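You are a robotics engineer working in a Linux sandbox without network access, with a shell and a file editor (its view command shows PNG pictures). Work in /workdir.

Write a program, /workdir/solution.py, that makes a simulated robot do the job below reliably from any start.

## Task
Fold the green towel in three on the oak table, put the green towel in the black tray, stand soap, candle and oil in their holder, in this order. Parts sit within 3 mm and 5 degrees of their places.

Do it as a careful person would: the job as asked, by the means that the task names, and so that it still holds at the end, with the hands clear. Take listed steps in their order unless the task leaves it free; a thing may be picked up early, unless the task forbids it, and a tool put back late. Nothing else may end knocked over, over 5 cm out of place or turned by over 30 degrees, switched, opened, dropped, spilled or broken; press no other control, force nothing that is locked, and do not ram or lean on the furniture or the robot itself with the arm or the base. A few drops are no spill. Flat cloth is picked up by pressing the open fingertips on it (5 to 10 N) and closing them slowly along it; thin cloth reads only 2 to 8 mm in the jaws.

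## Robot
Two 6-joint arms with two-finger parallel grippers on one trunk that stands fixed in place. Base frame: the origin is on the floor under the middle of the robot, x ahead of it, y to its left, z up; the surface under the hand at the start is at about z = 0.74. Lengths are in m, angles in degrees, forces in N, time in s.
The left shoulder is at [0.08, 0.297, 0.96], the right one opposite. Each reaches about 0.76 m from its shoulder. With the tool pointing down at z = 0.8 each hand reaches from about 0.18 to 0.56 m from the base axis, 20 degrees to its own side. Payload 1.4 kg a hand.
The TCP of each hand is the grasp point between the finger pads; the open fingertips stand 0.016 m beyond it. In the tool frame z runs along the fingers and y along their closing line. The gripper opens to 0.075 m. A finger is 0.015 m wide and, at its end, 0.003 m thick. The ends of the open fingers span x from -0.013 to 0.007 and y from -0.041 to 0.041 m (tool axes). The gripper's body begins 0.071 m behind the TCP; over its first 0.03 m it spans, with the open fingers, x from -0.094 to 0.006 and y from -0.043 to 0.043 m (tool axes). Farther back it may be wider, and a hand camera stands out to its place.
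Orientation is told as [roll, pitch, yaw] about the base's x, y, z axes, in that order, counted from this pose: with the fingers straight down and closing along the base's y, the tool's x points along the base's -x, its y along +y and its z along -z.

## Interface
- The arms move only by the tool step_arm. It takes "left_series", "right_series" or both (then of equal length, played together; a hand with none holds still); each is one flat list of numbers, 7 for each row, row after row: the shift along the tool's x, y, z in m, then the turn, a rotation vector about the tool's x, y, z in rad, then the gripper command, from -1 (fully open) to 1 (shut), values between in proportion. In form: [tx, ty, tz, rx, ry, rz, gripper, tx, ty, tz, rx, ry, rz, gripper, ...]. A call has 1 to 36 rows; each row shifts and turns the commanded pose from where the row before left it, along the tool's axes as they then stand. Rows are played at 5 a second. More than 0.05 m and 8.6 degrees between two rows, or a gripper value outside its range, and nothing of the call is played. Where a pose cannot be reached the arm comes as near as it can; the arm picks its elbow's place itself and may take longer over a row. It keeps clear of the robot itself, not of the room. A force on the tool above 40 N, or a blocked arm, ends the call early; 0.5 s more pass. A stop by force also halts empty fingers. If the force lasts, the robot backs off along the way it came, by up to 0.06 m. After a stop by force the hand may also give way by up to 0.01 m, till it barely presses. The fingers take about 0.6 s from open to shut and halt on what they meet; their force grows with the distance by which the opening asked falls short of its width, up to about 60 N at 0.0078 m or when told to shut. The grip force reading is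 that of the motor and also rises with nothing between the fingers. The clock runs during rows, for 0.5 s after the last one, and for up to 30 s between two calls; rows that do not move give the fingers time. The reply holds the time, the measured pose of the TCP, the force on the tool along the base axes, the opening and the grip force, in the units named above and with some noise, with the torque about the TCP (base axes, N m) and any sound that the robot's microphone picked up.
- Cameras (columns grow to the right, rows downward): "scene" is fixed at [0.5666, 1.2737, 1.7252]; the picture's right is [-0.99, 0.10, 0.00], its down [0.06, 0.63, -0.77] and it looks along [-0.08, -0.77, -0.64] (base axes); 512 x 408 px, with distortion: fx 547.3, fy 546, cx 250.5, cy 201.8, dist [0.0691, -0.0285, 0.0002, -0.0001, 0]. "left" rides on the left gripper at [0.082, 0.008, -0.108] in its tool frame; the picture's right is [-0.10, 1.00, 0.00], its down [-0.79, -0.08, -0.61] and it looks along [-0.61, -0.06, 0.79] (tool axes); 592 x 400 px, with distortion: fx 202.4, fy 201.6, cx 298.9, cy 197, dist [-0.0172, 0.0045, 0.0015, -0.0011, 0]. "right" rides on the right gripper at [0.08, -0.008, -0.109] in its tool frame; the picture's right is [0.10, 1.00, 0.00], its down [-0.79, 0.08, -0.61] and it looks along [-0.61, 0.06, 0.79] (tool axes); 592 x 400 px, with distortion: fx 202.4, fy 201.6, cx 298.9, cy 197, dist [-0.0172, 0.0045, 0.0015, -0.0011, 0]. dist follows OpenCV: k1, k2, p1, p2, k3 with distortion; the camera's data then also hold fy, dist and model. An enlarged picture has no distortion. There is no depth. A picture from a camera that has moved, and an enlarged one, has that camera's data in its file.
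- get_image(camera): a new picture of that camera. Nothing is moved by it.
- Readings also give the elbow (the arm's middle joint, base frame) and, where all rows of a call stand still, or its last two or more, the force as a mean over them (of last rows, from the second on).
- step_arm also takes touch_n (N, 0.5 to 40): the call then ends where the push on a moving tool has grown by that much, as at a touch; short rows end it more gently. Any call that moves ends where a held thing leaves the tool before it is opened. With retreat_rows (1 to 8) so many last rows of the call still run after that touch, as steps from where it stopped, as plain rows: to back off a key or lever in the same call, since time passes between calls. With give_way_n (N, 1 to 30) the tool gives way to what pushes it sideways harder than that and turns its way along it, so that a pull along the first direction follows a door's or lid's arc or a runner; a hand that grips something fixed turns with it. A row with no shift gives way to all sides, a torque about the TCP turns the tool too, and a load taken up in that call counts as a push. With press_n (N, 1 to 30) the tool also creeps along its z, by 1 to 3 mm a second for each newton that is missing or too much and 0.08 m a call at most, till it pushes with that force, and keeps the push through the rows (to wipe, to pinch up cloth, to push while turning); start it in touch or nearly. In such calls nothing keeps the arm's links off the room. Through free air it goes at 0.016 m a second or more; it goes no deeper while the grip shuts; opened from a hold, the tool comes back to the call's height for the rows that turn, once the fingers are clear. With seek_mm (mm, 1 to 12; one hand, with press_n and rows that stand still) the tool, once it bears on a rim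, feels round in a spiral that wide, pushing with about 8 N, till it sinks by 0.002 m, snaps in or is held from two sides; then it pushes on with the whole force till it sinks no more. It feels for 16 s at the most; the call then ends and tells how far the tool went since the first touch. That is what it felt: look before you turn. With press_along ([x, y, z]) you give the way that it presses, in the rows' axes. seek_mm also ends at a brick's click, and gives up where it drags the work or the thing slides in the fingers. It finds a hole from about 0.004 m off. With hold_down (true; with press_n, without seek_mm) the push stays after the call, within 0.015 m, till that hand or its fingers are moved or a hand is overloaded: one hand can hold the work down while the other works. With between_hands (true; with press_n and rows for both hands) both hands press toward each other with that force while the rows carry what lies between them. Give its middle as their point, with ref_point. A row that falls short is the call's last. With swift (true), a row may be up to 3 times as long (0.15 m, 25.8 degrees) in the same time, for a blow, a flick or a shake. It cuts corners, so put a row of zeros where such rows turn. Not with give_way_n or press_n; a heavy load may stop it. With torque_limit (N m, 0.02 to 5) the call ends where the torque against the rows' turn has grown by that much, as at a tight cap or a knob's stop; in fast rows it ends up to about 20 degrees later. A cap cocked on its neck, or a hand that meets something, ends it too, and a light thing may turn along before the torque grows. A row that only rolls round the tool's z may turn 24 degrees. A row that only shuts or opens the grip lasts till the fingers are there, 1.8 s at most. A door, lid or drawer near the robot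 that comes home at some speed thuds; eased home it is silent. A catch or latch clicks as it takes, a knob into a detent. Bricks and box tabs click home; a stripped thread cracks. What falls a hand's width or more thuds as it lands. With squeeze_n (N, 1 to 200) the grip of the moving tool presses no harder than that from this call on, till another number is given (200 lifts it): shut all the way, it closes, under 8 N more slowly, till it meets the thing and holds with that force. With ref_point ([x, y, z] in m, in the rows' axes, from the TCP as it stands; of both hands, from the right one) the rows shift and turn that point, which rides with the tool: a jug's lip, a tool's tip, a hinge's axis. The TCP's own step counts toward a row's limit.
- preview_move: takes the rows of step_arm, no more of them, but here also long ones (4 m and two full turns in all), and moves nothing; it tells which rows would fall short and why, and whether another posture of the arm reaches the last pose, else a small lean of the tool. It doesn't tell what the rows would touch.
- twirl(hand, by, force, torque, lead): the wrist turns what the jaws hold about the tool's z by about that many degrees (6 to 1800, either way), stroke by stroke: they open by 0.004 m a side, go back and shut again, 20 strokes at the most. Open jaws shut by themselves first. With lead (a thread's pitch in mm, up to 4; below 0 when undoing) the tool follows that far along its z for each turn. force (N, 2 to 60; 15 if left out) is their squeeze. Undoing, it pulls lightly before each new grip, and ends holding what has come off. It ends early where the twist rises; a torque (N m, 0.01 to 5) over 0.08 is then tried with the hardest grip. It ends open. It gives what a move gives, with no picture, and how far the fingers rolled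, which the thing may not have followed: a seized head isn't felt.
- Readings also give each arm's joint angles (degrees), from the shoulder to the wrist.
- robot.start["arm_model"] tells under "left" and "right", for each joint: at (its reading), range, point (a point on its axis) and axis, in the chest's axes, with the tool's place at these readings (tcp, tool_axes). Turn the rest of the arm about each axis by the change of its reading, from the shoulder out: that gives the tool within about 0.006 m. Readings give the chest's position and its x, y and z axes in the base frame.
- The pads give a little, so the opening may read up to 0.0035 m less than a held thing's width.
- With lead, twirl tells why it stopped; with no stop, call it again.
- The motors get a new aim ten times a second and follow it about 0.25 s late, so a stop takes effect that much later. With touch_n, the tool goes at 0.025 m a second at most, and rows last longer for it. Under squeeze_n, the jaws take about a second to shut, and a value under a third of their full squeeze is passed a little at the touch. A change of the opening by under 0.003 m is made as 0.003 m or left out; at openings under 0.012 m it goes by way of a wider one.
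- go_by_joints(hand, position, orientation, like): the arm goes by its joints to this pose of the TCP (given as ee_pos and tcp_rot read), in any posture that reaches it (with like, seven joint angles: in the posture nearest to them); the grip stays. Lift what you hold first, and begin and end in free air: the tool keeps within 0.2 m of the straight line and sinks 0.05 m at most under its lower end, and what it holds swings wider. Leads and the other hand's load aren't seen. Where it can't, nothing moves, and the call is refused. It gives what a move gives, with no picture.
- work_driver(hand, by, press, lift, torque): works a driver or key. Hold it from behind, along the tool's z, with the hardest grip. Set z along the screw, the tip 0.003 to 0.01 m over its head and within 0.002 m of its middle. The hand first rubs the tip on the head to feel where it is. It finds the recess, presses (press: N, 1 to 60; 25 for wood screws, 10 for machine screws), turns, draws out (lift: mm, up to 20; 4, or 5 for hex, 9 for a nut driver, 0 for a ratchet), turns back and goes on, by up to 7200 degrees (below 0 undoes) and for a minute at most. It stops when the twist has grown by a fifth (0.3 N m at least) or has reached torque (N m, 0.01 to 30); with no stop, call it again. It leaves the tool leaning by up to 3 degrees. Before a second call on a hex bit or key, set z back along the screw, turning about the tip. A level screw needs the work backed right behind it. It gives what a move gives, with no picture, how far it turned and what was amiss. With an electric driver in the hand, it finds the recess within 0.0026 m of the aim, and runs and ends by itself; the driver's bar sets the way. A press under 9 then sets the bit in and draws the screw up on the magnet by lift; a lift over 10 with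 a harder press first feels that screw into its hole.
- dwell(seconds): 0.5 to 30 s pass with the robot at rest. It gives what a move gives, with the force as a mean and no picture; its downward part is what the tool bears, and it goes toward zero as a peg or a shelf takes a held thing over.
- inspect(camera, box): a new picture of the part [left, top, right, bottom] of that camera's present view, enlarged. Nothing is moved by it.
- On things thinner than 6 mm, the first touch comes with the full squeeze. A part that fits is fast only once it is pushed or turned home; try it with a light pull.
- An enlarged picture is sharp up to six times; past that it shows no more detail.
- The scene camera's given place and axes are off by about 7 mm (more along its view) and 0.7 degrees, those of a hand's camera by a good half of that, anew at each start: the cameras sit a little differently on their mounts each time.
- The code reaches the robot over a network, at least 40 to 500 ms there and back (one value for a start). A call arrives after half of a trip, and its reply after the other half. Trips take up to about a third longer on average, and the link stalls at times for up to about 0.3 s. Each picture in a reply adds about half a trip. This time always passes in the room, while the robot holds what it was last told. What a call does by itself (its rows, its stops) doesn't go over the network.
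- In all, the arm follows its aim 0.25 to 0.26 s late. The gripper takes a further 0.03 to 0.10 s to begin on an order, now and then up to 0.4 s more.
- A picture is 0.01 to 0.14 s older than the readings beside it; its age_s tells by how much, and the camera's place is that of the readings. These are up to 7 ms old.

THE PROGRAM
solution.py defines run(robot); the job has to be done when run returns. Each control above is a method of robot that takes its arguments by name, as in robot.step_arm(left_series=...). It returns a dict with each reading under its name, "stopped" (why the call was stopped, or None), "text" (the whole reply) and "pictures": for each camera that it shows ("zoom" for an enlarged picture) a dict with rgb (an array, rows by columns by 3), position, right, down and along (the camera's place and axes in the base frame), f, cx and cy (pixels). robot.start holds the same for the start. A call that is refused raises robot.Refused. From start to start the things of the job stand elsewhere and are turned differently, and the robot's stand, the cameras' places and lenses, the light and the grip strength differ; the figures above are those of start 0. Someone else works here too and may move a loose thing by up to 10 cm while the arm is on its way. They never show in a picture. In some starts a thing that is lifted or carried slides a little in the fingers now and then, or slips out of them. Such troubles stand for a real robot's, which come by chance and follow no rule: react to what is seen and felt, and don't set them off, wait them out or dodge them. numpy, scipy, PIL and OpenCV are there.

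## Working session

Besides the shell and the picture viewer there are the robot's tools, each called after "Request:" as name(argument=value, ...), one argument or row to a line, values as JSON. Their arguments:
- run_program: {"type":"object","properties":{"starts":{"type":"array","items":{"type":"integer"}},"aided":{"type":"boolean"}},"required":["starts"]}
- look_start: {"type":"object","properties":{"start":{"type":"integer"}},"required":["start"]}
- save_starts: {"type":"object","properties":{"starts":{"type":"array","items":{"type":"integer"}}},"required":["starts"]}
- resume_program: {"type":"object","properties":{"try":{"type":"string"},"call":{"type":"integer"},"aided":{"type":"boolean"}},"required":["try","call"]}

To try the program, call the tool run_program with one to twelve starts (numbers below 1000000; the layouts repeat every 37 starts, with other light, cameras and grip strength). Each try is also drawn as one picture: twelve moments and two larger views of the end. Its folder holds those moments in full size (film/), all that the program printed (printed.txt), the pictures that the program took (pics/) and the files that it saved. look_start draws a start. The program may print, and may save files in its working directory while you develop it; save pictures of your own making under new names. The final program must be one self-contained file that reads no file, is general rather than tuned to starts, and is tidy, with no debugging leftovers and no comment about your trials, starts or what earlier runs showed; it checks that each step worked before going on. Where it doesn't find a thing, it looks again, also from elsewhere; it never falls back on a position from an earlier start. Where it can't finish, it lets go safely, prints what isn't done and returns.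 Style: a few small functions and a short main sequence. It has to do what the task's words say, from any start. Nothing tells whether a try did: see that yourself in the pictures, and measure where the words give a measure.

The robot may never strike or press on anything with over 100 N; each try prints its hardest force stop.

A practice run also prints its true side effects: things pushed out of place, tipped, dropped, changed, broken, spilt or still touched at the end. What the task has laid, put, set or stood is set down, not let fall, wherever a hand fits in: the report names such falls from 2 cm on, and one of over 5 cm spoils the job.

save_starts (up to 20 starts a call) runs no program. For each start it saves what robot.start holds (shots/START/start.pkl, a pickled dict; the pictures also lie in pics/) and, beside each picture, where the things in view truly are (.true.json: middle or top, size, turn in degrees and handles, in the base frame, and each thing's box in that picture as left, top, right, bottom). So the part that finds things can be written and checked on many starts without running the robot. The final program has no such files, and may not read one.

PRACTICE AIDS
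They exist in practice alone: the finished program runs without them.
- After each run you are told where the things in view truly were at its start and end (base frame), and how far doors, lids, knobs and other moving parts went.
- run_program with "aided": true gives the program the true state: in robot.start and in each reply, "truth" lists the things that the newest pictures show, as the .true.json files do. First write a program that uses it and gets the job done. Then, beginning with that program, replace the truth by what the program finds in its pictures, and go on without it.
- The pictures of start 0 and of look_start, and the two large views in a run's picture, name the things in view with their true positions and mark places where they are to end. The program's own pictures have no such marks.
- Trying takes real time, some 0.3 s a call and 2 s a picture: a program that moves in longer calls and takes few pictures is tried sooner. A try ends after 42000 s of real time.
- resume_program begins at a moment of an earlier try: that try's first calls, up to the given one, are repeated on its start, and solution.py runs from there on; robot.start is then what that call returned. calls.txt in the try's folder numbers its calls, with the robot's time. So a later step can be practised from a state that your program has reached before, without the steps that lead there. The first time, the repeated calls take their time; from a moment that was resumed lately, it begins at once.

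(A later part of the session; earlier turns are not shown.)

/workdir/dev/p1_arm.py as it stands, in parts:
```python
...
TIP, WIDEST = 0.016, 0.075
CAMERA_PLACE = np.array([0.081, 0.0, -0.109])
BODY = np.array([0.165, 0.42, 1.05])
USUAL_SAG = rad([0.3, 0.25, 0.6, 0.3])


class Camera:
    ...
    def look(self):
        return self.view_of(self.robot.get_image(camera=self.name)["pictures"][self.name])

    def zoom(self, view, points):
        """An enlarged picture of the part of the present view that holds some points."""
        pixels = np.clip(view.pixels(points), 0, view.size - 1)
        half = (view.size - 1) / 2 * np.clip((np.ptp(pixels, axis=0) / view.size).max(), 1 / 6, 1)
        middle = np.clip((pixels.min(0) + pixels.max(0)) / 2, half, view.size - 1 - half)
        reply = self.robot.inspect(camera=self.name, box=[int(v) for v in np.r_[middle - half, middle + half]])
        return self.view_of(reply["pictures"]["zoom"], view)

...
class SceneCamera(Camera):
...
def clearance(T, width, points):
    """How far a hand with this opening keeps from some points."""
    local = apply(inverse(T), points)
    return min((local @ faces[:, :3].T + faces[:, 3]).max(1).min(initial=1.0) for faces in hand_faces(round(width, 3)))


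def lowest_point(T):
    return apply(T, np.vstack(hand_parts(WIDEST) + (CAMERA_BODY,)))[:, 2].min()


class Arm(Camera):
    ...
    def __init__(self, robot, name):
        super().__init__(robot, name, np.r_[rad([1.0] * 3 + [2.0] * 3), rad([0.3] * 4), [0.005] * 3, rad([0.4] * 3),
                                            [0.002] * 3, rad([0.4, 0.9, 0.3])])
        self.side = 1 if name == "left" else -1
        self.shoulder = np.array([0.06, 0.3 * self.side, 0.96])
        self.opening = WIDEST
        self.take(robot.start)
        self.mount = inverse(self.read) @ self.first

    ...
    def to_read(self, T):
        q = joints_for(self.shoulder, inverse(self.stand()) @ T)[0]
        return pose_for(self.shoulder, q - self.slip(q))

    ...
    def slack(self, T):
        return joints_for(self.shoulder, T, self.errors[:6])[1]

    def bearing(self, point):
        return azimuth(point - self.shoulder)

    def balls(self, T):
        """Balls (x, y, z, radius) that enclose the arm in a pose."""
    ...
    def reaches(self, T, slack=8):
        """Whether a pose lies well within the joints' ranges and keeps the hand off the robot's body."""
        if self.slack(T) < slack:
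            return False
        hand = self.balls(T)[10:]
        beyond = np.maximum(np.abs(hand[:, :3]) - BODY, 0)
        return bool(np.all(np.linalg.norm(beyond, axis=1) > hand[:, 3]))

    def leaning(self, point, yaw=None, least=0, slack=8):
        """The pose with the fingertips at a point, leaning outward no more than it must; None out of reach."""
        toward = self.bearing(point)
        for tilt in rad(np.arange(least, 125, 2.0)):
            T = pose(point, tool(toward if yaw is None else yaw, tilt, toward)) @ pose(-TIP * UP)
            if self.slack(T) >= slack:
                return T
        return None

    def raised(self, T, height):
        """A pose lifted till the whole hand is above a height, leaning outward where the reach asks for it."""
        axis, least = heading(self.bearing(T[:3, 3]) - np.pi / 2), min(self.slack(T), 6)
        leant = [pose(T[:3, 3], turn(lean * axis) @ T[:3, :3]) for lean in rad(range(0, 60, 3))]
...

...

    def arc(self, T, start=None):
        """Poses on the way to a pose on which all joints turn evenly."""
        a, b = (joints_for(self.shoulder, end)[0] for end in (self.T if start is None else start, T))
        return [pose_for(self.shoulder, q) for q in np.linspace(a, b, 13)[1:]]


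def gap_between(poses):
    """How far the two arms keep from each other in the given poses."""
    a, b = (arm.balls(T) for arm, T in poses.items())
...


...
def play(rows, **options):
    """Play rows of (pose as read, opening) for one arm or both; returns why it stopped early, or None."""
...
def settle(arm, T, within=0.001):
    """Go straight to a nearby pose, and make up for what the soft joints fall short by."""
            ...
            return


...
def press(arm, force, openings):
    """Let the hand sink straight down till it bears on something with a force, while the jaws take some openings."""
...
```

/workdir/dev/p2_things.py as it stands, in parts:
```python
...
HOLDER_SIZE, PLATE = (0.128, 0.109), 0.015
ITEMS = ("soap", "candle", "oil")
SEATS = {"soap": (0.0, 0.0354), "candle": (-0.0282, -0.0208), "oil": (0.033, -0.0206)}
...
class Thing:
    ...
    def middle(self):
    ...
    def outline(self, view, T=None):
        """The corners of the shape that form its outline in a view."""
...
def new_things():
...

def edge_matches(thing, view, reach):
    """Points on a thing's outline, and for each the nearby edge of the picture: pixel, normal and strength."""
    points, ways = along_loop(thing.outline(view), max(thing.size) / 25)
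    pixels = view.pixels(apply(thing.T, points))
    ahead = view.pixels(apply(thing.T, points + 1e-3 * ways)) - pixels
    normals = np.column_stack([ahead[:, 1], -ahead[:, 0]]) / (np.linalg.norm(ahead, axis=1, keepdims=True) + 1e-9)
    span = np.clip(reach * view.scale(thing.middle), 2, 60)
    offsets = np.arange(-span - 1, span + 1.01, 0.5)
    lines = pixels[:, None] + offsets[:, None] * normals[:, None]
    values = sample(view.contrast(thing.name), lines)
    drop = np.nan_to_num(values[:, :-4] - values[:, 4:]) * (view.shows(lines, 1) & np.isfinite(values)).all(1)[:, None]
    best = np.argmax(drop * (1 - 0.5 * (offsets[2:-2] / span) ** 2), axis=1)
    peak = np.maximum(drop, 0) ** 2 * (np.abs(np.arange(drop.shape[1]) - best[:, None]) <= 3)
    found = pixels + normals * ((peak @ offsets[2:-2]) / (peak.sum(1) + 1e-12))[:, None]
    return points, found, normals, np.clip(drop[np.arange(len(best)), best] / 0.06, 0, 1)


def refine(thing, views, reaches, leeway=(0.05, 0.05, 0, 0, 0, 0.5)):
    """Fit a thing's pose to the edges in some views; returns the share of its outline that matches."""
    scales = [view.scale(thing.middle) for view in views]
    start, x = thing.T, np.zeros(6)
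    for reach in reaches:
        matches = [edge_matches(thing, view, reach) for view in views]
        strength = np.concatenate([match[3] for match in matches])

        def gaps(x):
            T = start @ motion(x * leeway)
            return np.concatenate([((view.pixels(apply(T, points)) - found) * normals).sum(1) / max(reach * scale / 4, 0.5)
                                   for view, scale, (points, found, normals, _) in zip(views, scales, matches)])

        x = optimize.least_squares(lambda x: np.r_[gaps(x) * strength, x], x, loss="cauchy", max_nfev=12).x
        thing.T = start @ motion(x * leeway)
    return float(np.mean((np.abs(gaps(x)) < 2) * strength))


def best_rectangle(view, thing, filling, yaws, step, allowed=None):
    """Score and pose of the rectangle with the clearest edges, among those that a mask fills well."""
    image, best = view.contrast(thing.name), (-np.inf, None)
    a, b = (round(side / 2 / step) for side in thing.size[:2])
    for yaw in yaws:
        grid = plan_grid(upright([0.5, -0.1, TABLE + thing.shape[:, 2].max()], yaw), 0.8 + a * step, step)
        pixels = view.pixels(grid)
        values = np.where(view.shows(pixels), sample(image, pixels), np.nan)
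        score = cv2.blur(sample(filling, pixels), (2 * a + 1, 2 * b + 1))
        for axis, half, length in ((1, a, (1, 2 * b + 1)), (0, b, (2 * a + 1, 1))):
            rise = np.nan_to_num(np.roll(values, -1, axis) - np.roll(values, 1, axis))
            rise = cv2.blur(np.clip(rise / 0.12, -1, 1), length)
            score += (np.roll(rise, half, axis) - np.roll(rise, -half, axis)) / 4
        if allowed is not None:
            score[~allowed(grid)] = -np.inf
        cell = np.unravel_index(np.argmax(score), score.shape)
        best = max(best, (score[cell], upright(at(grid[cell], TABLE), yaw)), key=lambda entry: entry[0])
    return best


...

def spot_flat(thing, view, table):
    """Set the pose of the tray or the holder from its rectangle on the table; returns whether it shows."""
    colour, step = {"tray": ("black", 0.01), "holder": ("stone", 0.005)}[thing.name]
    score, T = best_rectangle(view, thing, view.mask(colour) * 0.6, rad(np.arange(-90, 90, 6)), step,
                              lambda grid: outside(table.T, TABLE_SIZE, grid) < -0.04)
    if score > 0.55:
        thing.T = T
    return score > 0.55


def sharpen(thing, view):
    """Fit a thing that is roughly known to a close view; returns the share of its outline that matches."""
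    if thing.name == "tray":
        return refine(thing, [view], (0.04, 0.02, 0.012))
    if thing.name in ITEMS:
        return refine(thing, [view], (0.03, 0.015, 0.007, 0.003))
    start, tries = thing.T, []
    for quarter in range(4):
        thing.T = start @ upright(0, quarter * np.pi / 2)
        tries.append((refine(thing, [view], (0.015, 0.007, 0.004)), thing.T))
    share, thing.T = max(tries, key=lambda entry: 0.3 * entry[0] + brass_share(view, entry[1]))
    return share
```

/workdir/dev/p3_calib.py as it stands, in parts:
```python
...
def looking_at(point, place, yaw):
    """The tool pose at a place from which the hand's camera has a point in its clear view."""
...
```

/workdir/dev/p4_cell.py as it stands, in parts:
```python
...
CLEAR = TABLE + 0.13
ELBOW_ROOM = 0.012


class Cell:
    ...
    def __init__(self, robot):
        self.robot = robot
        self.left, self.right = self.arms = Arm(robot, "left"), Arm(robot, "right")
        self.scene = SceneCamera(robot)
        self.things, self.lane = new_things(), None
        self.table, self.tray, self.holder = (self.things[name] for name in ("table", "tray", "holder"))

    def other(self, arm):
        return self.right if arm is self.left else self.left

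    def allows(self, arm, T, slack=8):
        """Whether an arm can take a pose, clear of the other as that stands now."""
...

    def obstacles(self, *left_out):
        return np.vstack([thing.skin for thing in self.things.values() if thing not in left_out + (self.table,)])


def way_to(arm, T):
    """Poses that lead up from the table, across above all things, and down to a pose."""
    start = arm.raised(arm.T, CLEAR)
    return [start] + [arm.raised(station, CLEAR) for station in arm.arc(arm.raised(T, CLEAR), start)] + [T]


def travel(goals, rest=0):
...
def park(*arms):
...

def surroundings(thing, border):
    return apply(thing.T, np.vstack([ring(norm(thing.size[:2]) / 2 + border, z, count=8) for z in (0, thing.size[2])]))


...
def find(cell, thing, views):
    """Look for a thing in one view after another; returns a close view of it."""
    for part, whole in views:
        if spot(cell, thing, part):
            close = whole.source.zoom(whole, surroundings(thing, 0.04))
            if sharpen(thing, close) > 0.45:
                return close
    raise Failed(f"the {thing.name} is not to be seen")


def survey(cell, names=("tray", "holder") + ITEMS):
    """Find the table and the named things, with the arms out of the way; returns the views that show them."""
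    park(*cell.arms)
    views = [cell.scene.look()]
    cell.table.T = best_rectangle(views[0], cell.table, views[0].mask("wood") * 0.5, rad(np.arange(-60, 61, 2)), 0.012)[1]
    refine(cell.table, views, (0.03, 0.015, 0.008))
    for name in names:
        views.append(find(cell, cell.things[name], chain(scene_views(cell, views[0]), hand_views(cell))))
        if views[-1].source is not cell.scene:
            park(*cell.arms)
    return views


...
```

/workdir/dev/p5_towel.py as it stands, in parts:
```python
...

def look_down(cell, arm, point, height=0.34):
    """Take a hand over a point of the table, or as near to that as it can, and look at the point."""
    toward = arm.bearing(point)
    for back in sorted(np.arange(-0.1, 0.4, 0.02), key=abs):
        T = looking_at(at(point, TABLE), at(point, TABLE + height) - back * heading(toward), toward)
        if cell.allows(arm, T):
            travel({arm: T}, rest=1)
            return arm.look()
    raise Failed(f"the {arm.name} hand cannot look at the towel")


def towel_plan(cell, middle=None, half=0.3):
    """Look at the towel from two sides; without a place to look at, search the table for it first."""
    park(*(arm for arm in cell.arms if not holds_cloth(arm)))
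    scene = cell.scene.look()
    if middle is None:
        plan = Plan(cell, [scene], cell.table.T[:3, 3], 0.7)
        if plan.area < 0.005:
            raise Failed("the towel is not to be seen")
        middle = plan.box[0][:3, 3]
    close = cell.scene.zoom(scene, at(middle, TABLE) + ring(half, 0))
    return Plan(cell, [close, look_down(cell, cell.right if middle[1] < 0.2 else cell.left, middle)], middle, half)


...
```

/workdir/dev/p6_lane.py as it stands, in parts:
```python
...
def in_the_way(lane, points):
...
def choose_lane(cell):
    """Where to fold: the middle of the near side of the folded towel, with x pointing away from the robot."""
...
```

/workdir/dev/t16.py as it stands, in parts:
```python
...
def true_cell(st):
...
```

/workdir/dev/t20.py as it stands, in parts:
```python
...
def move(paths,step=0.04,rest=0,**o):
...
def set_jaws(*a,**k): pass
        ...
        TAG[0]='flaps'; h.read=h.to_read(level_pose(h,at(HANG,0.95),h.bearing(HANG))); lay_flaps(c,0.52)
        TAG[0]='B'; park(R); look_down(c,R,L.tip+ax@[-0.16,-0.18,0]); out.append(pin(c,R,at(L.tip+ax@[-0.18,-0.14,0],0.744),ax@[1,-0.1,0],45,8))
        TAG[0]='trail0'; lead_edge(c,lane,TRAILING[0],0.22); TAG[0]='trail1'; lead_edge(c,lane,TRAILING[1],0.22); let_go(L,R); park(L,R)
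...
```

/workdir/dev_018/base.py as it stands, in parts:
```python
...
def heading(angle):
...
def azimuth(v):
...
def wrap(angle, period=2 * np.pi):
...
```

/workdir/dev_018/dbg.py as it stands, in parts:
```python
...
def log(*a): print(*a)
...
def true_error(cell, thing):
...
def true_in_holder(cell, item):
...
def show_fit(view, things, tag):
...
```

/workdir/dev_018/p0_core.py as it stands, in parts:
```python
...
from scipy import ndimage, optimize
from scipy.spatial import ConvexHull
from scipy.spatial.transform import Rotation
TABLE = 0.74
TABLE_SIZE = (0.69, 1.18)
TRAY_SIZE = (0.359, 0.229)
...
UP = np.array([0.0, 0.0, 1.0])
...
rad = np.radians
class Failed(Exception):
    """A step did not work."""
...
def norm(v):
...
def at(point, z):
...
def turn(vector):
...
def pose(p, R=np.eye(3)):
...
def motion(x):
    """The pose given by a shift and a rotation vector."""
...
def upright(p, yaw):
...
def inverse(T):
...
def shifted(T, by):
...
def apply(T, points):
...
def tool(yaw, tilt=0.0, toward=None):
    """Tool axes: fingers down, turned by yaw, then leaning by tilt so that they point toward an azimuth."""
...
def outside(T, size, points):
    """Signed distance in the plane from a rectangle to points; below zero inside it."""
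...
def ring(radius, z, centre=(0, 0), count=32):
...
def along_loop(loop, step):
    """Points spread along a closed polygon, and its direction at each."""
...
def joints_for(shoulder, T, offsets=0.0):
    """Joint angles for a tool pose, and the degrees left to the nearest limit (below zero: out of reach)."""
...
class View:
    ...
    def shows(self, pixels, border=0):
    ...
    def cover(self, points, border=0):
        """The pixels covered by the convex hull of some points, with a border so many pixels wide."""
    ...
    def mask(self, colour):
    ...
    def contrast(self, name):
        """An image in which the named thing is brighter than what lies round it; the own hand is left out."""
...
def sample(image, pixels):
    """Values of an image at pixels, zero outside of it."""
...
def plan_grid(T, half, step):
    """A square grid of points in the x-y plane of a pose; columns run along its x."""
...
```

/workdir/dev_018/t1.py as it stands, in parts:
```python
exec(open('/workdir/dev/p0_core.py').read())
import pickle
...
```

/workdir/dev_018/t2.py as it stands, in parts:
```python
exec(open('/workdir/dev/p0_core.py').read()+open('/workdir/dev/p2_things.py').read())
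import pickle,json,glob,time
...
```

```bash
cd /workdir && python - <<'E'
import re
p='dev/p1_arm.py'; s=open(p).read()
s=s.replace('''    def leaning(self''','''    def allows(self, T, slack=8):
        """Whether it reaches a pose clear of the other arm, as that stands now."""
        return self.reaches(T, slack) and gap_between({self: T, self.other: self.other.T}) > ELBOW_ROOM

    def eased(self, T):
        """A pose, or else the nearest one farther out or farther to the arm's own side that it allows."""
        out, aside = heading(self.bearing(T[:3, 3])), np.array([0.0, self.side, 0.0])
        steps = sorted(product(np.arange(0, 0.11, 0.02), repeat=2), key=sum)
        return next((U for U in (shifted(T, a * out + b * aside) for a, b in steps) if self.allows(U, 2)), T)

    def leaning(self''')
s=s.replace("BODY = np.array([0.165, 0.42, 1.05])\n","BODY = np.array([0.165, 0.42, 1.05])\nELBOW_ROOM = 0.012\n")
s=s.replace("        self.opening = WIDEST\n        self.take","        self.opening, self.other = WIDEST, None\n        self.take")
open(p,'w').write(s)
p='dev/p4_cell.py'; s=open(p).read()
a=s.index("    def other(self"); b=s.index("    def obstacles")
s=s[:a]+s[b:]
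s=s.replace("ELBOW_ROOM = 0.012\n","")
s=s.replace("        self.scene = SceneCamera(robot)\n","        self.left.other, self.right.other = self.right, self.left\n        self.scene = SceneCamera(robot)\n")
s=s.replace("[arm.raised(station, CLEAR) for station in","[arm.eased(arm.raised(station, CLEAR)) for station in")
open(p,'w').write(s)
for p in ('dev/p5_towel.py','dev/p7_fold.py','dev/p8_items.py','dev/t20.py'):
    s=open(p).read()
    s=re.sub(r"c(?:ell)?\.other\((\w+)\)",r"\1.other",s); s=s.replace("cell.allows(arm, ","arm.allows(")
    if 'p5' in p:
        a=s.index("def look_down"); b=s.index("def towel_plan")
        s=s[:a]+'''def look_down(arm, point):
    """Take a hand over a point of the table, or as near to that as it can, and look at the point."""
    toward = arm.bearing(point)
    for back, aside in sorted(product(np.arange(-0.1, 0.4, 0.025), np.arange(0, 0.2, 0.025)), key=norm):
        place = at(point, TABLE + 0.32) - back * heading(toward) + [0, aside * arm.side, 0]
        T = looking_at(at(point, TABLE), place, toward)
        if arm.allows(T):
            travel({arm: T}, rest=1)
            return arm.look()
    raise Failed(f"the {arm.name} hand cannot look at the towel")


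'''+s[b:]
        s=s.replace("look_down(cell, ","look_down(")
    s=s.replace("look_down(c,R","look_down(R")
    open(p,'w').write(s)
E
python dev/t20.py | grep -v '8/0 16/0 16/0 [04]/0 {}'
```

```text
4 [ 0.32 -0.16] 0 FAIL B the right hand cannot look at the towel {}
5 [ 0.29 -0.23] 0 FAIL B the right hand cannot look at the towel {}
10 [ 0.33 -0.15] 0 FAIL B the right hand cannot look at the towel {}
14 [ 0.32 -0.23] 0 FAIL B the right hand cannot look at the towel {}
18 [ 0.3  -0.25] 0 FAIL B the right hand cannot look at the towel {}
20 [ 0.36 -0.04] -10 8/-14 16/0 16/0 0/0 {}
21 [0.34 0.11] 0 12/0 16/0 16/0 20/0 {}
23 [ 0.31 -0.31] 0 FAIL B the right hand cannot look at the towel {}
25 [ 0.33 -0.15] 0 FAIL B the right hand cannot look at the towel {}
27 [ 0.33 -0.13] 0 FAIL B the right hand cannot look at the towel {}
29 [0.33 0.16] 0 20/0 16/0 16/0 32/0 {}
34 [ 0.33 -0.24] 0 FAIL B the right hand cannot look at the towel {}
```

```bash
cd /workdir && cat > /tmp/q.py <<'E'
__name__='x'
exec(open('/workdir/dev/t16.py').read())
c,tr=true_cell(4); L,R=c.arms
L.read=L.to_read(L.leaning(np.array([0.49,-0.02,0.76]),rad(-90)))
p=np.array([0.33,-0.2,TABLE]); toward=R.bearing(p)
for h in (0.32,0.26,0.2):
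  for back in (-0.1,-0.05,0,0.05):
    T=looking_at(p,at(p,TABLE+h)-back*heading(toward),toward); hb=R.balls(T)[10:]
    print(h,back,np.degrees(joints_for(R.shoulder,T)[0]).round(),round(R.slack(T)),(np.linalg.norm(np.maximum(np.abs(hb[:,:3])-BODY,0),axis=1)-hb[:,3]).min().round(3),round(gap_between({R:T,L:L.T}),3))
E
python /tmp/q.py
```

```text
0.32 -0.1 [ 20.  57.   0. 127.   0.  -0.] -90 0.234 0.059
0.32 -0.05 [ 20.  51.   0. 125.   0.   0.] -40 0.182 0.078
0.32 0 [20. 17. 52. 97.  0.  0.] -9 0.13 0.114
0.32 0.05 [20. -2. 74. 87. -0. -0.] 1 0.087 0.16
0.26 -0.1 [ 20.  63.   0. 123.   0.   0.] -63 0.216 0.019
0.26 -0.05 [20. 36. 42. 98.  0.  0.] -10 0.149 0.041
0.26 0 [20. 12. 73. 80. -0.  0.] 8 0.083 0.085
0.26 0.05 [20. -9. 93. 70. -0. -0.] 18 0.026 0.139
0.2 -0.1 [ 20.  69.   0. 119.  -0.   0.] -43 0.207 -0.023
0.2 -0.05 [20. 33. 59. 83.  0.  0.] 5 0.132 0.022
0.2 0 [20.  9. 90. 62.  0.  0.] 26 0.06 0.072
0.2 0.05 [ 20. -14. 112.  51.  -0.  -0.] 34 -0.006 0.134
```

```bash
cd /workdir && python - <<'E'
p='dev/p5_towel.py'; s=open(p).read()
s=s.replace('''    for back, aside in sorted(product(np.arange(-0.1, 0.4, 0.025), np.arange(0, 0.2, 0.025)), key=norm):
        place = at(point, TABLE + 0.32) - back * heading(toward) + [0, aside * arm.side, 0]
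''','''    for back, aside, lower in sorted(product(np.arange(-0.1, 0.4, 0.03), np.arange(0, 0.2, 0.03), (0, 0.04, 0.08, 0.12)), key=norm):
        place = at(point, TABLE + height - lower) - back * heading(toward) + [0, aside * arm.side, 0]
''').replace("def look_down(arm, point):","def look_down(arm, point, height=0.32):")
a=s.index("def look_down"); b=s.index("def towel_plan")
look=s[a:b]; s=s[:a]+s[b:]
open(p,'w').write(s)
p='dev/p4_cell.py'; s=open(p).read()
s=s.replace("def surroundings(",look+"def surroundings(")
s=s.replace('''    return apply(thing.T, np.vstack([ring(norm(thing.size[:2]) / 2 + border, z, count=8) for z in (0, thing.size[2])]))''',
'''    return (thing.points[:, None] + ring(border, 0, count=8)).reshape(-1, 3)''')
s=s.replace('''        return np.vstack([thing.skin for thing in self.things.values() if thing not in left_out + (self.table,)])''',
'''        return np.vstack([self.heap] + [thing.skin for thing in self.things.values() if thing not in left_out + (self.table,)])''')
s=s.replace("        self.things, self.lane = new_things(), None\n","        self.things, self.lane, self.heap, self.seated = new_things(), None, np.zeros((0, 3)), {}\n")
s=s.replace("if sharpen(thing, close) > 0.45:","if sharpen(thing, close) > 0.5:")
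open(p,'w').write(s)

p='dev/p2_things.py'; s=open(p).read()
a=s.index("def edge_matches"); b=s.index("def best_rectangle")
s=s[:a]+'''def edge_matches(thing, view, reach):
    """Points on the part of a thing's outline that shows, and the picture's edge near each: pixel, normal, strength."""
    points, ways = along_loop(thing.outline(view), max(thing.size) / 25)
    pixels = view.pixels(apply(thing.T, points))
    ahead = view.pixels(apply(thing.T, points + 1e-3 * ways)) - pixels
    normals = np.column_stack([ahead[:, 1], -ahead[:, 0]]) / (np.linalg.norm(ahead, axis=1, keepdims=True) + 1e-9)
    span = np.clip(reach * view.scale(thing.middle), 2, 60)
    offsets = np.arange(-span - 1, span + 1.01, 0.5)
    lines = pixels[:, None] + offsets[:, None] * normals[:, None]
    values = np.where(view.shows(lines, 1), sample(view.contrast(thing.name), lines), np.nan)
    drop = np.nan_to_num(values[:, :-4] - values[:, 4:])
    best = np.argmax(drop * (1 - 0.5 * (offsets[2:-2] / span) ** 2), axis=1)
    peak = np.maximum(drop, 0) ** 2 * (np.abs(np.arange(drop.shape[1]) - best[:, None]) <= 3)
    found = pixels + normals * ((peak @ offsets[2:-2]) / (peak.sum(1) + 1e-12))[:, None]
    strength, shown = np.clip(drop[np.arange(len(best)), best] / 0.06, 0, 1), np.isfinite(values).all(1)
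    return points[shown], found[shown], normals[shown], strength[shown]


def refine(thing, view, reaches, leeway=(0.05, 0.05, 0, 0, 0, 0.5), frame=None):
    """Fit a thing's pose to a view's edges, within a leeway in some frame; returns how much of its outline matches."""
    frame = pose(thing.middle) if frame is None else frame
    scale, start, x = view.scale(thing.middle), inverse(frame) @ thing.T, np.zeros(6)
    for reach in reaches:
        points, found, normals, strength = edge_matches(thing, view, reach)

        def gaps(x):
            pixels = view.pixels(apply(frame @ motion(x * leeway) @ start, points))
            return ((pixels - found) * normals).sum(1) / max(reach * scale / 4, 0.5)

        x = optimize.least_squares(lambda x: np.r_[gaps(x) * strength, x], x, loss="cauchy", max_nfev=12).x
        thing.T = frame @ motion(x * leeway) @ start
    return float(((np.abs(gaps(x)) < 2) * strength).sum() / max(len(points), 15))


'''+s[b:]
s=s.replace("refine(thing, [view], ","refine(thing, view, ")
s=s.replace('''def spot_flat(''','''def resting_poses(item):
    """The poses in which an item may stand or lie about where it is."""
    middle, (_, thickness, height) = item.middle, item.size
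    standing = [upright(at(middle, TABLE), yaw) for yaw in rad(range(0, 180 if item.name == "soap" else 1, 30))]
    on_side = pose([0, height / 2, thickness / 2], turn([np.pi / 2, 0, 0]))
    return standing + [upright(at(middle, TABLE), yaw) @ on_side for yaw in rad(range(0, 360, 30))]


def spot_flat(''')
open(p,'w').write(s)
p='dev/p4_cell.py'; s=open(p).read()
s=s.replace("refine(cell.table, views, ","refine(cell.table, views[0], ")
open(p,'w').write(s)
E
cat > dev/p8_items.py <<'E'


# ---------------------------------------------------------------- handling the items

GRIP_HEIGHT = {"soap": 0.042, "candle": 0.04, "oil": 0.044}
LIFT, SQUEEZE = 0.07, 20
Hold = namedtuple("Hold", "cost T width")
Transfer = namedtuple("Transfer", "cost arm pick place")


def strain(arm, T, opening, obstacles):
    """How awkward a pose is for picking or placing; infinite if it is out of reach or too near to something."""
    if abs(T[2, 1]) > 0.1 or T[2, 2] > -0.4 or not (arm.reaches(T, 7) and arm.reaches(shifted(T, LIFT * UP), 5)):
        return np.inf
    gap = min(clearance(T, opening, obstacles), lowest_point(T) - TABLE + 0.003)
    if gap < 0.004:
        return np.inf
    q, slack = joints_for(arm.shoulder, T)
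    return 3 * (1 + T[2, 2]) + max(0, 1 - gap / 0.015) + max(0, 1 - slack / 25) + 0.05 * abs(q[5])


def blocks_view(T, point, obstacles):
    """Whether something stands between a hand's camera and a point."""
    sight = np.linspace(point, apply(T, CAMERA_PLACE), 12)[3:]
    return distance.cdist(sight, obstacles).min() < 0.012


def best_holds(cell, arm, item, T, spare):
    """For each kind of grip, the least awkward hold on an item in some pose, with the jaws so much wider than it."""
    holds, obstacles = {}, cell.obstacles(item)
    obstacles = obstacles[np.argsort(np.linalg.norm(obstacles - T[:3, 3], axis=1))[:700]]
    for yaw, tilt in product(range(0, 360, 90 if item.name == "soap" else 15), range(-60, 61, 5)):
        grip = pose(GRIP_HEIGHT[item.name] * UP, tool(rad(yaw), rad(tilt))) @ pose(-0.008 * UP * (abs(tilt) > 40))
        width = item.size[1 if yaw % 180 == 0 else 0]
        cost = strain(arm, T @ grip, min(width + spare, WIDEST), obstacles) + 10 * width - min(tilt, 0) / 30
        if cost < holds.get((tilt, width), [np.inf])[0]:
            cost += 0.4 * blocks_view(T @ grip, T[:3, 3], obstacles)
            holds[tilt, width] = min(holds.get((tilt, width), (np.inf,)), Hold(cost, T @ grip, width), key=lambda hold: hold[0])
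    return holds


def best_transfer(cell, item, start, goal):
    """The best way to take an item from one pose to another with one grip; None if there is none."""
    choices = []
    for arm in cell.arms:
        if max(norm(T[:3, 3] - arm.shoulder) for T in (start, goal)) < 0.8:
            picks, places = best_holds(cell, arm, item, start, 0.025), best_holds(cell, arm, item, goal, 0.012)
            choices += [Transfer(picks[kind].cost + 1.5 * places[kind].cost, arm, picks[kind], places[kind])
                        for kind in picks if kind in places]
    return min(choices, key=lambda transfer: transfer.cost, default=None)


def seat_of(cell, item):
    return cell.holder.T @ pose([*SEATS[item.name], PLATE])


def free_places(cell, item, keep_lane_free):
    """Places on the table with room for an item, the handiest first."""
    places = plan_grid(pose([0.4, 0.2, TABLE]), 0.6, 0.04).reshape(-1, 3)
    room = np.minimum(distance.cdist(places[:, :2], cell.obstacles(item)[:, :2]).min(1),
                      -outside(cell.table.T, TABLE_SIZE, places))
    good = (room > 0.05) & (outside(cell.tray.T, TRAY_SIZE, places) > 0) & ~(keep_lane_free & in_the_way(cell.lane, places))
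    reach = np.min([np.linalg.norm((places - arm.shoulder)[:, :2], axis=1) for arm in cell.arms], axis=0)
    cost = np.linalg.norm(places - item.middle, axis=1) + 2 * np.abs(reach - 0.4) - 5 * np.minimum(room, 0.085)
    return [places[i] for i in np.argsort(cost) if good[i] and 0.25 < reach[i] < 0.6][:25]


def way_aside(cell, item, keep_lane_free):
    """A transfer to a free place on the table from which the item can go on to its seat."""
    for place in free_places(cell, item, keep_lane_free):
        for yaw in rad(range(0, 180 if item.name == "soap" else 1, 45)):
            T = upright(place, cell.left.bearing(place) + yaw)
            transfer = best_transfer(cell, item, item.T, T)
            if transfer and best_transfer(cell, item, T, seat_of(cell, item)):
                return transfer
    raise Failed(f"the {item.name} is out of reach")


def close_view(cell, arm, thing, border=0.03):
    """An enlarged view of a thing from a hand, without the parts that other items hide."""
    view = arm.zoom(arm.look(), surroundings(thing, border))
    for item in (cell.things[name] for name in ITEMS):
        if item is not thing and (thing is cell.holder or norm(item.middle - view.T[:3, 3]) < norm(thing.middle - view.T[:3, 3])):
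            view.hidden |= view.cover(item.points, 0.003 * view.scale(item.middle))
    return view


def pick(cell, item, transfer):
    """Look at an item from just above its hold, and take it; returns its pose in the hand."""
    arm, hold, before = transfer.arm, transfer.pick, item.T
    grip, arm.opening = inverse(before) @ hold.T, WIDEST
    park(arm.other)
    travel({arm: shifted(hold.T, LIFT * UP)}, rest=2)
    view = close_view(cell, arm, item)
    share = sharpen(item, view); show_fit(view, [item], 'pick'); log('pick', round(share, 2), (1000 * (item.T - before)[:2, 3]).round(1)); dump(cell, 'pick', view, item) #D
    if share < 0.55 or norm((item.T - before)[:3, 3]) > 0.012:
        raise Failed(f"the {item.name} is not where it was")
    if item.name != "soap" and item.T[2, 2] > 0.5:
        item.T = pose(item.T[:3, 3], before[:3, :3])
    arm.opening = min(hold.width + 0.025, WIDEST)
    move({arm: [shifted(item.T @ grip, rise * UP) for rise in (0.035, 0.005)]}, step=0.02)
    settle(arm, item.T @ grip, 0.0015)
    play({arm: [(arm.read, 0)] * 3}, squeeze_n=SQUEEZE)
    if abs(arm.width - hold.width) > 0.006:
        raise Failed(f"the {item.name} is not between the fingers")
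    held = inverse(arm.T) @ item.T
    return shifted(held, [0, -apply(held, GRIP_HEIGHT[item.name] * UP)[1], 0])


def bring(cell, arm, item, held, T):
    """Carry a held item to a pose, low over the table and rising over what is in the way."""
    obstacles = cell.obstacles(item)

    def lifted(U):
        for rise in np.arange(0, 0.2, 0.01):
            V = shifted(U, rise * UP)
            load = apply(V @ held, item.own_skin)
            if (min(load[:, 2].min(), lowest_point(V)) > TABLE + 0.018 and clearance(V, arm.width, obstacles) > 0.012
                    and distance.cdist(load, obstacles).min() > 0.018):
                break
        return V

    goal = T @ inverse(held)
    ends = lifted(shifted(arm.T, 0.02 * UP)), lifted(goal)
    stations = [lifted(arm.eased(U)) for U in arm.arc(ends[1], ends[0], 24)]
    heights = ndimage.maximum_filter1d([U[2, 3] for U in [ends[0]] + stations], 3)
    stations = [arm.raised(shifted(U, (z - U[2, 3]) * UP), TABLE) for U, z in zip([ends[0]] + stations, heights)]
    move({arm: stations + [goal]}, step=0.025, rest=2)


def look_at_load(cell, arm, item, held):
    """See whether an item has slid in the fingers; returns its pose in the hand."""
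    item.T = before = arm.T @ held
    view = close_view(cell, arm, item, 0.02)
    share = refine(item, view, (0.012, 0.006, 0.003), (0, 0, 0.01, 0, 0, 0)); show_fit(view, [item], 'held') #D
    sunk = before[2, 3] - item.T[2, 3]; item.T = before; log('load', round(share, 2), 'sunk', round(1000 * sunk, 1), 'true', true_error(cell, item)); dump(cell, 'held', view, item) #D
    item.T = shifted(before, -sunk * UP) if share > 0.5 and sunk > 0.003 else before
    return inverse(arm.T) @ item.T


def look_at_holder(cell, arm):
    before = cell.holder.T
    view = close_view(cell, arm, cell.holder, 0.02)
    share = refine(cell.holder, view, (0.012, 0.006, 0.003), (0.003, 0.003, 0, 0, 0, 0.03)); show_fit(view, [cell.holder], 'seat') #D
    log('holder', round(share, 2), (1000 * (cell.holder.T - before)[:2, 3]).round(1), 'true', true_error(cell, cell.holder)); dump(cell, 'seat', view, cell.holder) #D
    for item, place in cell.seated.items():
        item.T = cell.holder.T @ place
    if share < 0.4:
        raise Failed("the holder is not where it was")


def feel_in(arm, T):
    """Lower a held item into a pose; where it lands on the rim, lift it and try a little to the side."""
    drift = np.zeros(3)
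    for offset in np.vstack([np.zeros((2, 3)), ring(0.002, 0, count=6), ring(0.004, 0, count=10)]):
        settle(arm, shifted(T, offset - drift + 0.019 * UP), 0.0007)
        above = arm.T[:3, 3]
        press(arm, 4, [0] * 15)
        log('tap', (1000 * (above - T[:3, 3])).round(1), (1000 * (arm.T - T)[:3, 3]).round(1)) #D
        if arm.T[2, 3] - T[2, 3] < 0.0065:
            return
        drift = at(arm.T[:3, 3] - above, 0)
        move({arm: [shifted(arm.T, 0.016 * UP)]}, step=0.01)
    raise Failed("the item does not go into its seat")


def release(arm):
    set_jaws([arm], min(arm.width + 0.012, WIDEST), 3, squeeze_n=200)
    move({arm: [shifted(arm.T, 0.02 * UP), arm.raised(shifted(arm.T, LIFT * UP), TABLE)]}, step=0.02)


def set_on_table(cell, arm, item, held, T):
    bring(cell, arm, item, held, shifted(T, 0.02 * UP))
    held = look_at_load(cell, arm, item, held)
    move({arm: [shifted(T, 0.006 * UP) @ inverse(held)]}, step=0.01, rest=1)
    press(arm, 3, [0] * 10)
    item.T = pose(at(apply(arm.T, held[:3, 3]), T[2, 3]), T[:3, :3])
    release(arm)


def set_aside(cell, item, keep_lane_free):
    transfer = way_aside(cell, item, keep_lane_free)
    goal = transfer.place.T @ inverse(transfer.pick.T) @ item.T
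    log('ASIDE', item.name, transfer.arm.name, item.T[:2, 3], goal[:2, 3], 'tilt', round(np.degrees(np.arccos(-transfer.place.T[2, 2])))) #D
    set_on_table(cell, transfer.arm, item, pick(cell, item, transfer), goal)


def is_seated(cell, arm, item):
    """Whether a hand's camera sees an item standing in its seat."""
    seat = item.T = cell.holder.T @ cell.seated[item]
    view = close_view(cell, arm, item)
    share = refine(item, view, (0.012, 0.006, 0.003), (0.01, 0.01, 0, 0, 0, 0.05)); show_fit(view, [item], 'placed') #D
    off, item.T = norm((item.T - seat)[:3, 3]), seat
    log('SEATED', round(share, 2), round(1000 * off, 1), true_in_holder(cell, item)); dump(cell, 'placed', view, item) #D
    return share > 0.5 and off < 0.005


def stand_in_holder(cell, item):
    transfer = best_transfer(cell, item, item.T, seat_of(cell, item))
    if transfer is None:
        set_aside(cell, item, False)
        transfer = best_transfer(cell, item, item.T, seat_of(cell, item))
    if transfer is None:
        raise Failed(f"the {item.name} cannot be brought to its seat")
    arm, origin = transfer.arm, item.T
    log('PLAN', item.name, arm.name, 'tilt', round(np.degrees(np.arccos(-transfer.place.T[2, 2]))), transfer.place.width, round(transfer.cost, 2)) #D
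    place = inverse(cell.holder.T) @ transfer.place.T @ inverse(transfer.pick.T) @ item.T
    held = pick(cell, item, transfer)
    try:
        bring(cell, arm, item, held, shifted(cell.holder.T @ place, 0.035 * UP))
        held = look_at_load(cell, arm, item, held)
        look_at_holder(cell, arm)
        feel_in(arm, cell.holder.T @ place @ inverse(held))
    except Failed:
        if abs(arm.width - transfer.pick.width) < 0.006 and arm.opening == 0:
            set_on_table(cell, arm, item, held, origin)
        raise
    release(arm)
    cell.seated[item] = place
    if not is_seated(cell, arm, item):
        del cell.seated[item]
        raise Failed(f"the {item.name} does not stand in its seat")


def clear_lane(cell):
    """Choose where to fold, and set the items that stand there aside."""
    plan = towel_plan(cell)
    cell.lane = choose_lane(cell)
    cell.heap = plan.grid[::5, ::5][plan.mask[::5, ::5]] + 0.04 * UP
    for item in sorted((cell.things[name] for name in ITEMS), key=lambda item: -item.middle[1]):
        if in_the_way(cell.lane, item.middle):
            set_aside(cell, item, True)
    cell.heap = cell.heap[:0]
E
python - <<'E'
p='/workdir/dev/p0_core.py'; s=open(p).read()
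s=s.replace("from scipy.spatial import ConvexHull","from scipy.spatial import ConvexHull, distance"); open(p,'w').write(s)
p='/workdir/dev/p1_arm.py'; s=open(p).read()
s=s.replace("def arc(self, T, start=None):","def arc(self, T, start=None, count=12):").replace("np.linspace(a, b, 13)[1:]","np.linspace(a, b, count + 1)[1:]"); open(p,'w').write(s)
E
cat > dev/t17.py <<'E'
__name__='x'
exec(open('/workdir/dev/t16.py').read())
tl=lambda t:'%s%d/%d'%(t.arm.name[0],np.degrees(np.arccos(-t.place.T[2,2]))+.5,t.place.width*1000)
t0=time.time()
for st in range(int(sys.argv[1]),37,2):
    c,tr=true_cell(st); out=[]; c.lane=choose_lane(c)
    k=[t for t in tr if 'towel' in t['name']][0]; c.heap=plan_grid(pose(at(k['centre'],0.78)),0.11,0.02).reshape(-1,3)
    def aside(it,free):
        try: t=way_aside(c,it,free)
        except Failed: out.append('%s-NOASIDE'%it.name); return
        g=t.place.T@inverse(t.pick.T)@it.T; out.append('%s>%d,%d(%s)'%(it.name,100*g[0,3],100*g[1,3],tl(t))); it.T=g
    for it in sorted((c.things[n] for n in ITEMS),key=lambda i:-i.middle[1]):
        if in_the_way(c.lane,it.middle): aside(it,True)
    c.heap=c.heap[:0]; out.append(':')
    for n in ITEMS:
        it=c.things[n]; ch=best_transfer(c,it,it.T,seat_of(c,it))
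        if ch is None: aside(it,False); ch=best_transfer(c,it,it.T,seat_of(c,it))
        out.append('NONE' if ch is None else '%s c%.1f'%(tl(ch),ch.cost))
        it.T=seat_of(c,it)
    print(st,' '.join(out))
print(time.time()-t0)
E
python dev/t17.py 0 > tmp/o0 & python dev/t17.py 1 > tmp/o1; wait; cat tmp/o0 tmp/o1 | sort -n; python dev/t20.py | grep -v '8/0 16/0 16/0 [04]/0 {}'
```

```text
0 oil>44,44(l0/33) : l25/18 c2.1 l30/46 c2.8 l15/33 c1.3
1 candle>44,23(l0/46) : l35/18 c2.7 l15/46 c2.0 l5/33 c1.3
2 oil>32,20(l0/33) candle>64,24(l30/46) : l0/18 c0.9 l30/46 c2.8 l5/33 c1.2
3 : l20/18 c1.8 l30/46 c3.2 l15/33 c1.6
4 candle>40,12(l0/46) : l30/18 c2.2 l45/46 c4.5 l25/33 c2.7
5 : r45/18 c2.8 r30/46 c3.0 r45/33 c4.3
6 oil>56,20(l15/33) : l0/18 c0.9 l10/46 c1.7 l0/33 c1.3
7 candle>44,43(l0/46) soap>56,24(l10/18) : l10/18 c1.2 l10/46 c1.8 l0/33 c1.1
8 candle-NOASIDE : soap-NOASIDE NONE candle-NOASIDE NONE l60/33 c6.2
9 oil>44,32(l5/33) : soap>48,19(l5/18) l60/18 c5.4 l45/46 c4.4 l60/33 c7.1
10 : l10/18 c1.2 l15/46 c2.2 l0/33 c1.7
11 soap>32,20(l0/18) oil>40,32(l0/33) : l20/60 c2.3 l5/46 c1.8 l0/33 c1.1
12 : l0/60 c2.0 l10/46 c1.8 l0/33 c1.1
13 oil>36,28(l0/33) candle>56,24(l10/46) : l0/18 c1.0 l10/46 c1.8 l0/33 c1.0
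14 oil>28,4(l0/33) soap>56,7(l20/18) candle>28,11(r5/46) : l20/18 c1.6 l10/46 c1.7 l0/33 c1.1
15 : l0/18 c0.9 l10/46 c1.8 l0/33 c1.1
16 : l25/18 c2.3 l20/46 c2.4 l35/33 c3.9
17 soap>48,20(l25/18) : l0/18 c0.9 l5/46 c1.7 l0/33 c1.1
18 candle>27,4(r0/46) : l35/18 c2.7 r40/46 c4.2 l35/33 c3.2
19 : l0/18 c0.9 l5/46 c1.8 l5/33 c1.2
20 candle>44,36(l0/46) : l15/18 c1.8 l30/46 c3.4 l25/33 c2.0
21 soap>44,40(l0/18) : l30/18 c2.1 l40/46 c4.5 l25/33 c2.1
22 candle>44,20(l0/46) oil>43,28(l5/33) : l25/18 c2.3 l10/46 c1.7 l20/33 c2.1
23 candle>24,-4(r0/46) : r20/18 c1.6 r5/46 c1.7 r20/33 c2.1
24 : l0/18 c0.9 l0/46 c1.8 l10/33 c1.8
25 candle>43,12(l0/46) : soap>36,4(l0/18) l50/60 c4.8 l45/46 c4.1 l35/33 c3.6
26 : l5/18 c1.3 l5/46 c1.8 l20/33 c2.3
27 soap>32,15(l0/18) : l15/18 c1.6 l25/46 c2.7 l10/33 c1.3
28 : l0/18 c0.9 l0/46 c1.8 l0/33 c1.1
29 : l0/18 c1.0 l5/46 c1.7 l25/33 c2.7
30 : l35/60 c3.7 l20/46 c2.2 l25/33 c2.6
31 candle>40,28(l0/46) soap-NOASIDE : l0/18 c1.0 l10/46 c1.8 l0/33 c1.1
32 soap-NOASIDE : soap-NOASIDE NONE l45/46 c4.1 oil-NOASIDE NONE
33 oil>43,32(l0/33) : l55/60 c5.8 l30/46 c2.7 l45/33 c4.3
34 oil>44,24(l5/33) : l15/18 c1.4 l15/46 c2.2 l25/33 c2.9
35 oil>43,20(l0/33) : l15/18 c1.4 l30/46 c3.5 l20/33 c2.0
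36 : l0/18 c1.0 l15/46 c2.2 l30/33 c2.7
105.33528208732605
184.68261098861694
5 [ 0.29 -0.23] 0 8/0 FAIL trail0 the right hand cannot reach along its way {}
20 [ 0.36 -0.04] -10 8/-14 16/0 16/0 0/0 {}
21 [0.34 0.11] 0 12/0 16/0 16/0 20/0 {}
29 [0.33 0.16] 0 20/0 16/0 16/0 32/0 {}
```

```bash
cd /workdir && cat > /tmp/q.py <<'E'
__name__='x'
exec(open('/workdir/dev/t16.py').read())
for st in (8,32,9,33,25):
    c,tr=true_cell(st); L=c.left
    for n in ITEMS:
        it=c.things[n]; S=seat_of(c,it); out=[]
        for h,back in ((GRIP_HEIGHT[n],0),(it.size[2]-0.01 if n!='oil' else 0.054,0),(it.size[2]-0.008 if n!='oil' else 0.056,0.008)):
            rows=[]
            for yaw,tilt in product(range(0,360,90 if n=='soap' else 10),range(30,80,3)):
                T=S@pose(h*UP,tool(rad(yaw),rad(tilt)))@pose(-back*UP)
                if lowest_point(T)>TABLE+0.003 and clearance(T,it.size[1 if yaw%180==0 else 0]+0.012,c.obstacles(it))>0.004: rows.append((round(L.slack(T),1),round(L.slack(shifted(T,0.05*UP)),1),tilt,yaw))
            out.append(max(rows))
        print(st,n,round(norm((S[:3,3]-L.shoulder)[:2]),3),round(np.degrees(wrap(azimuth(S[:3,0])-L.bearing(S[:3,3]),np.pi))),out); it.T=S
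c,tr=true_cell(31); it=c.things['soap']; print(it.T[:3,3],np.degrees(azimuth(it.T[:3,0])),[len(best_holds(c,a,it,it.T,0.025)) for a in c.arms])
E
python /tmp/q.py; python - <<'E'
import pickle
s=pickle.load(open('/workdir/shots/8/start.pkl','rb'))
print([ (j['range']) for j in s['arm_model']['left']['joints']] if 'joints' in s['arm_model']['left'] else s['arm_model']['left'])
E
```

```text
8 soap 0.69 -39 [(np.float64(6.1), np.float64(4.6), 66, 180), (np.float64(13.2), np.float64(12.5), 69, 180), (np.float64(22.2), np.float64(22.2), 72, 180)]
8 candle 0.748 -41 [(np.float64(-56.7), np.float64(-59.2), 57, 250), (np.float64(-50.1), np.float64(-52.2), 60, 250), (np.float64(-39.1), np.float64(-40.9), 63, 250)]
8 oil 0.702 -44 [(np.float64(27.0), np.float64(26.8), 66, 210), (np.float64(34.5), np.float64(35.0), 72, 210), (np.float64(41.4), np.float64(41.7), 72, 220)]
32 soap 0.71 -54 [(np.float64(-17.5), np.float64(-18.1), 66, 90), (np.float64(-12.7), np.float64(-13.1), 69, 90), (np.float64(10.5), np.float64(10.7), 72, 90)]
32 candle 0.648 -53 [(np.float64(53.5), np.float64(53.1), 63, 50), (np.float64(56.4), np.float64(56.3), 66, 50), (np.float64(59.3), np.float64(58.9), 66, 50)]
32 oil 0.686 -49 [(np.float64(5.6), np.float64(3.5), 66, 90), (np.float64(31.6), np.float64(31.9), 72, 80), (np.float64(37.8), np.float64(36.7), 66, 30)]
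9 soap 0.695 -21 [(np.float64(27.2), np.float64(27.1), 66, 0), (np.float64(31.3), np.float64(31.3), 69, 0), (np.float64(38.3), np.float64(38.6), 72, 0)]
9 candle 0.649 -18 [(np.float64(52.9), np.float64(52.5), 63, 20), (np.float64(55.9), np.float64(55.7), 66, 20), (np.float64(58.8), np.float64(58.4), 66, 20)]
9 oil 0.708 -16 [(np.float64(7.7), np.float64(4.4), 60, 0), (np.float64(26.6), np.float64(26.4), 69, 0), (np.float64(35.4), np.float64(35.1), 69, 20)]
33 soap 0.649 -48 [(np.float64(33.4), np.float64(32.6), 66, 90), (np.float64(36.7), np.float64(36.1), 69, 90), (np.float64(39.0), np.float64(39.0), 72, 90)]
33 candle 0.589 -47 [(np.float64(67.0), np.float64(65.7), 57, 30), (np.float64(66.9), np.float64(65.4), 57, 30), (np.float64(66.7), np.float64(64.5), 54, 60)]
33 oil 0.633 -43 [(np.float64(36.6), np.float64(33.8), 54, 10), (np.float64(54.9), np.float64(53.3), 60, 30), (np.float64(60.6), np.float64(59.3), 63, 30)]
25 soap 0.664 76 [(np.float64(47.3), np.float64(47.3), 66, 90), (np.float64(50.2), np.float64(50.3), 69, 90), (np.float64(53.9), np.float64(56.0), 72, 90)]
25 candle 0.618 73 [(np.float64(62.2), np.float64(61.3), 60, 110), (np.float64(62.2), np.float64(61.1), 60, 110), (np.float64(64.7), np.float64(63.4), 60, 110)]
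25 oil 0.602 78 [(np.float64(64.7), np.float64(63.3), 57, 100), (np.float64(66.0), np.float64(64.9), 60, 90), (np.float64(66.8), np.float64(65.0), 60, 120)]
[0.358 0.105 0.74 ] 63.0 [35, 34]
{'at': [24.02, 3.96, 0.0, 93.71, 82.34, 89.75, 23.9], 'range': [[-148.0, 173.0], [-88.0, 118.0], [0.0, 0.0], [2.0, 175.0], [-88.0, 88.0], [2.0, 178.0], [-118.0, 118.0]], 'point': [[0.06, 0.3, -0.0409], [0.0783, 0.2918, 0.0], [0.0783, 0.2918, 0.0], [0.0949, 0.2844, 0.2634], [0.324, 0.1823, 0.2902], [0.3601, 0.1663, 0.2162], [0.3239, 0.1822, 0.1809]], 'axis': [[0.0, 0.0, -1.0], [0.407, 0.9134, 0.0], [0.0, 0.0, 0.0], [0.407, 0.9134, 0.0], [0.407, 0.9134, 0.0], [0.9134, -0.407, 0.0], [0.0018, 0.004, 1.0]], 'slides': [False, False, False, False, False, False, False], 'tcp': [0.2797, 0.1818, 0.05], 'tool_axes': [[-1.0, 0.002, 0.0018], [0.002, 1.0, -0.0041], [-0.0018, -0.004, -1.0]]}
```

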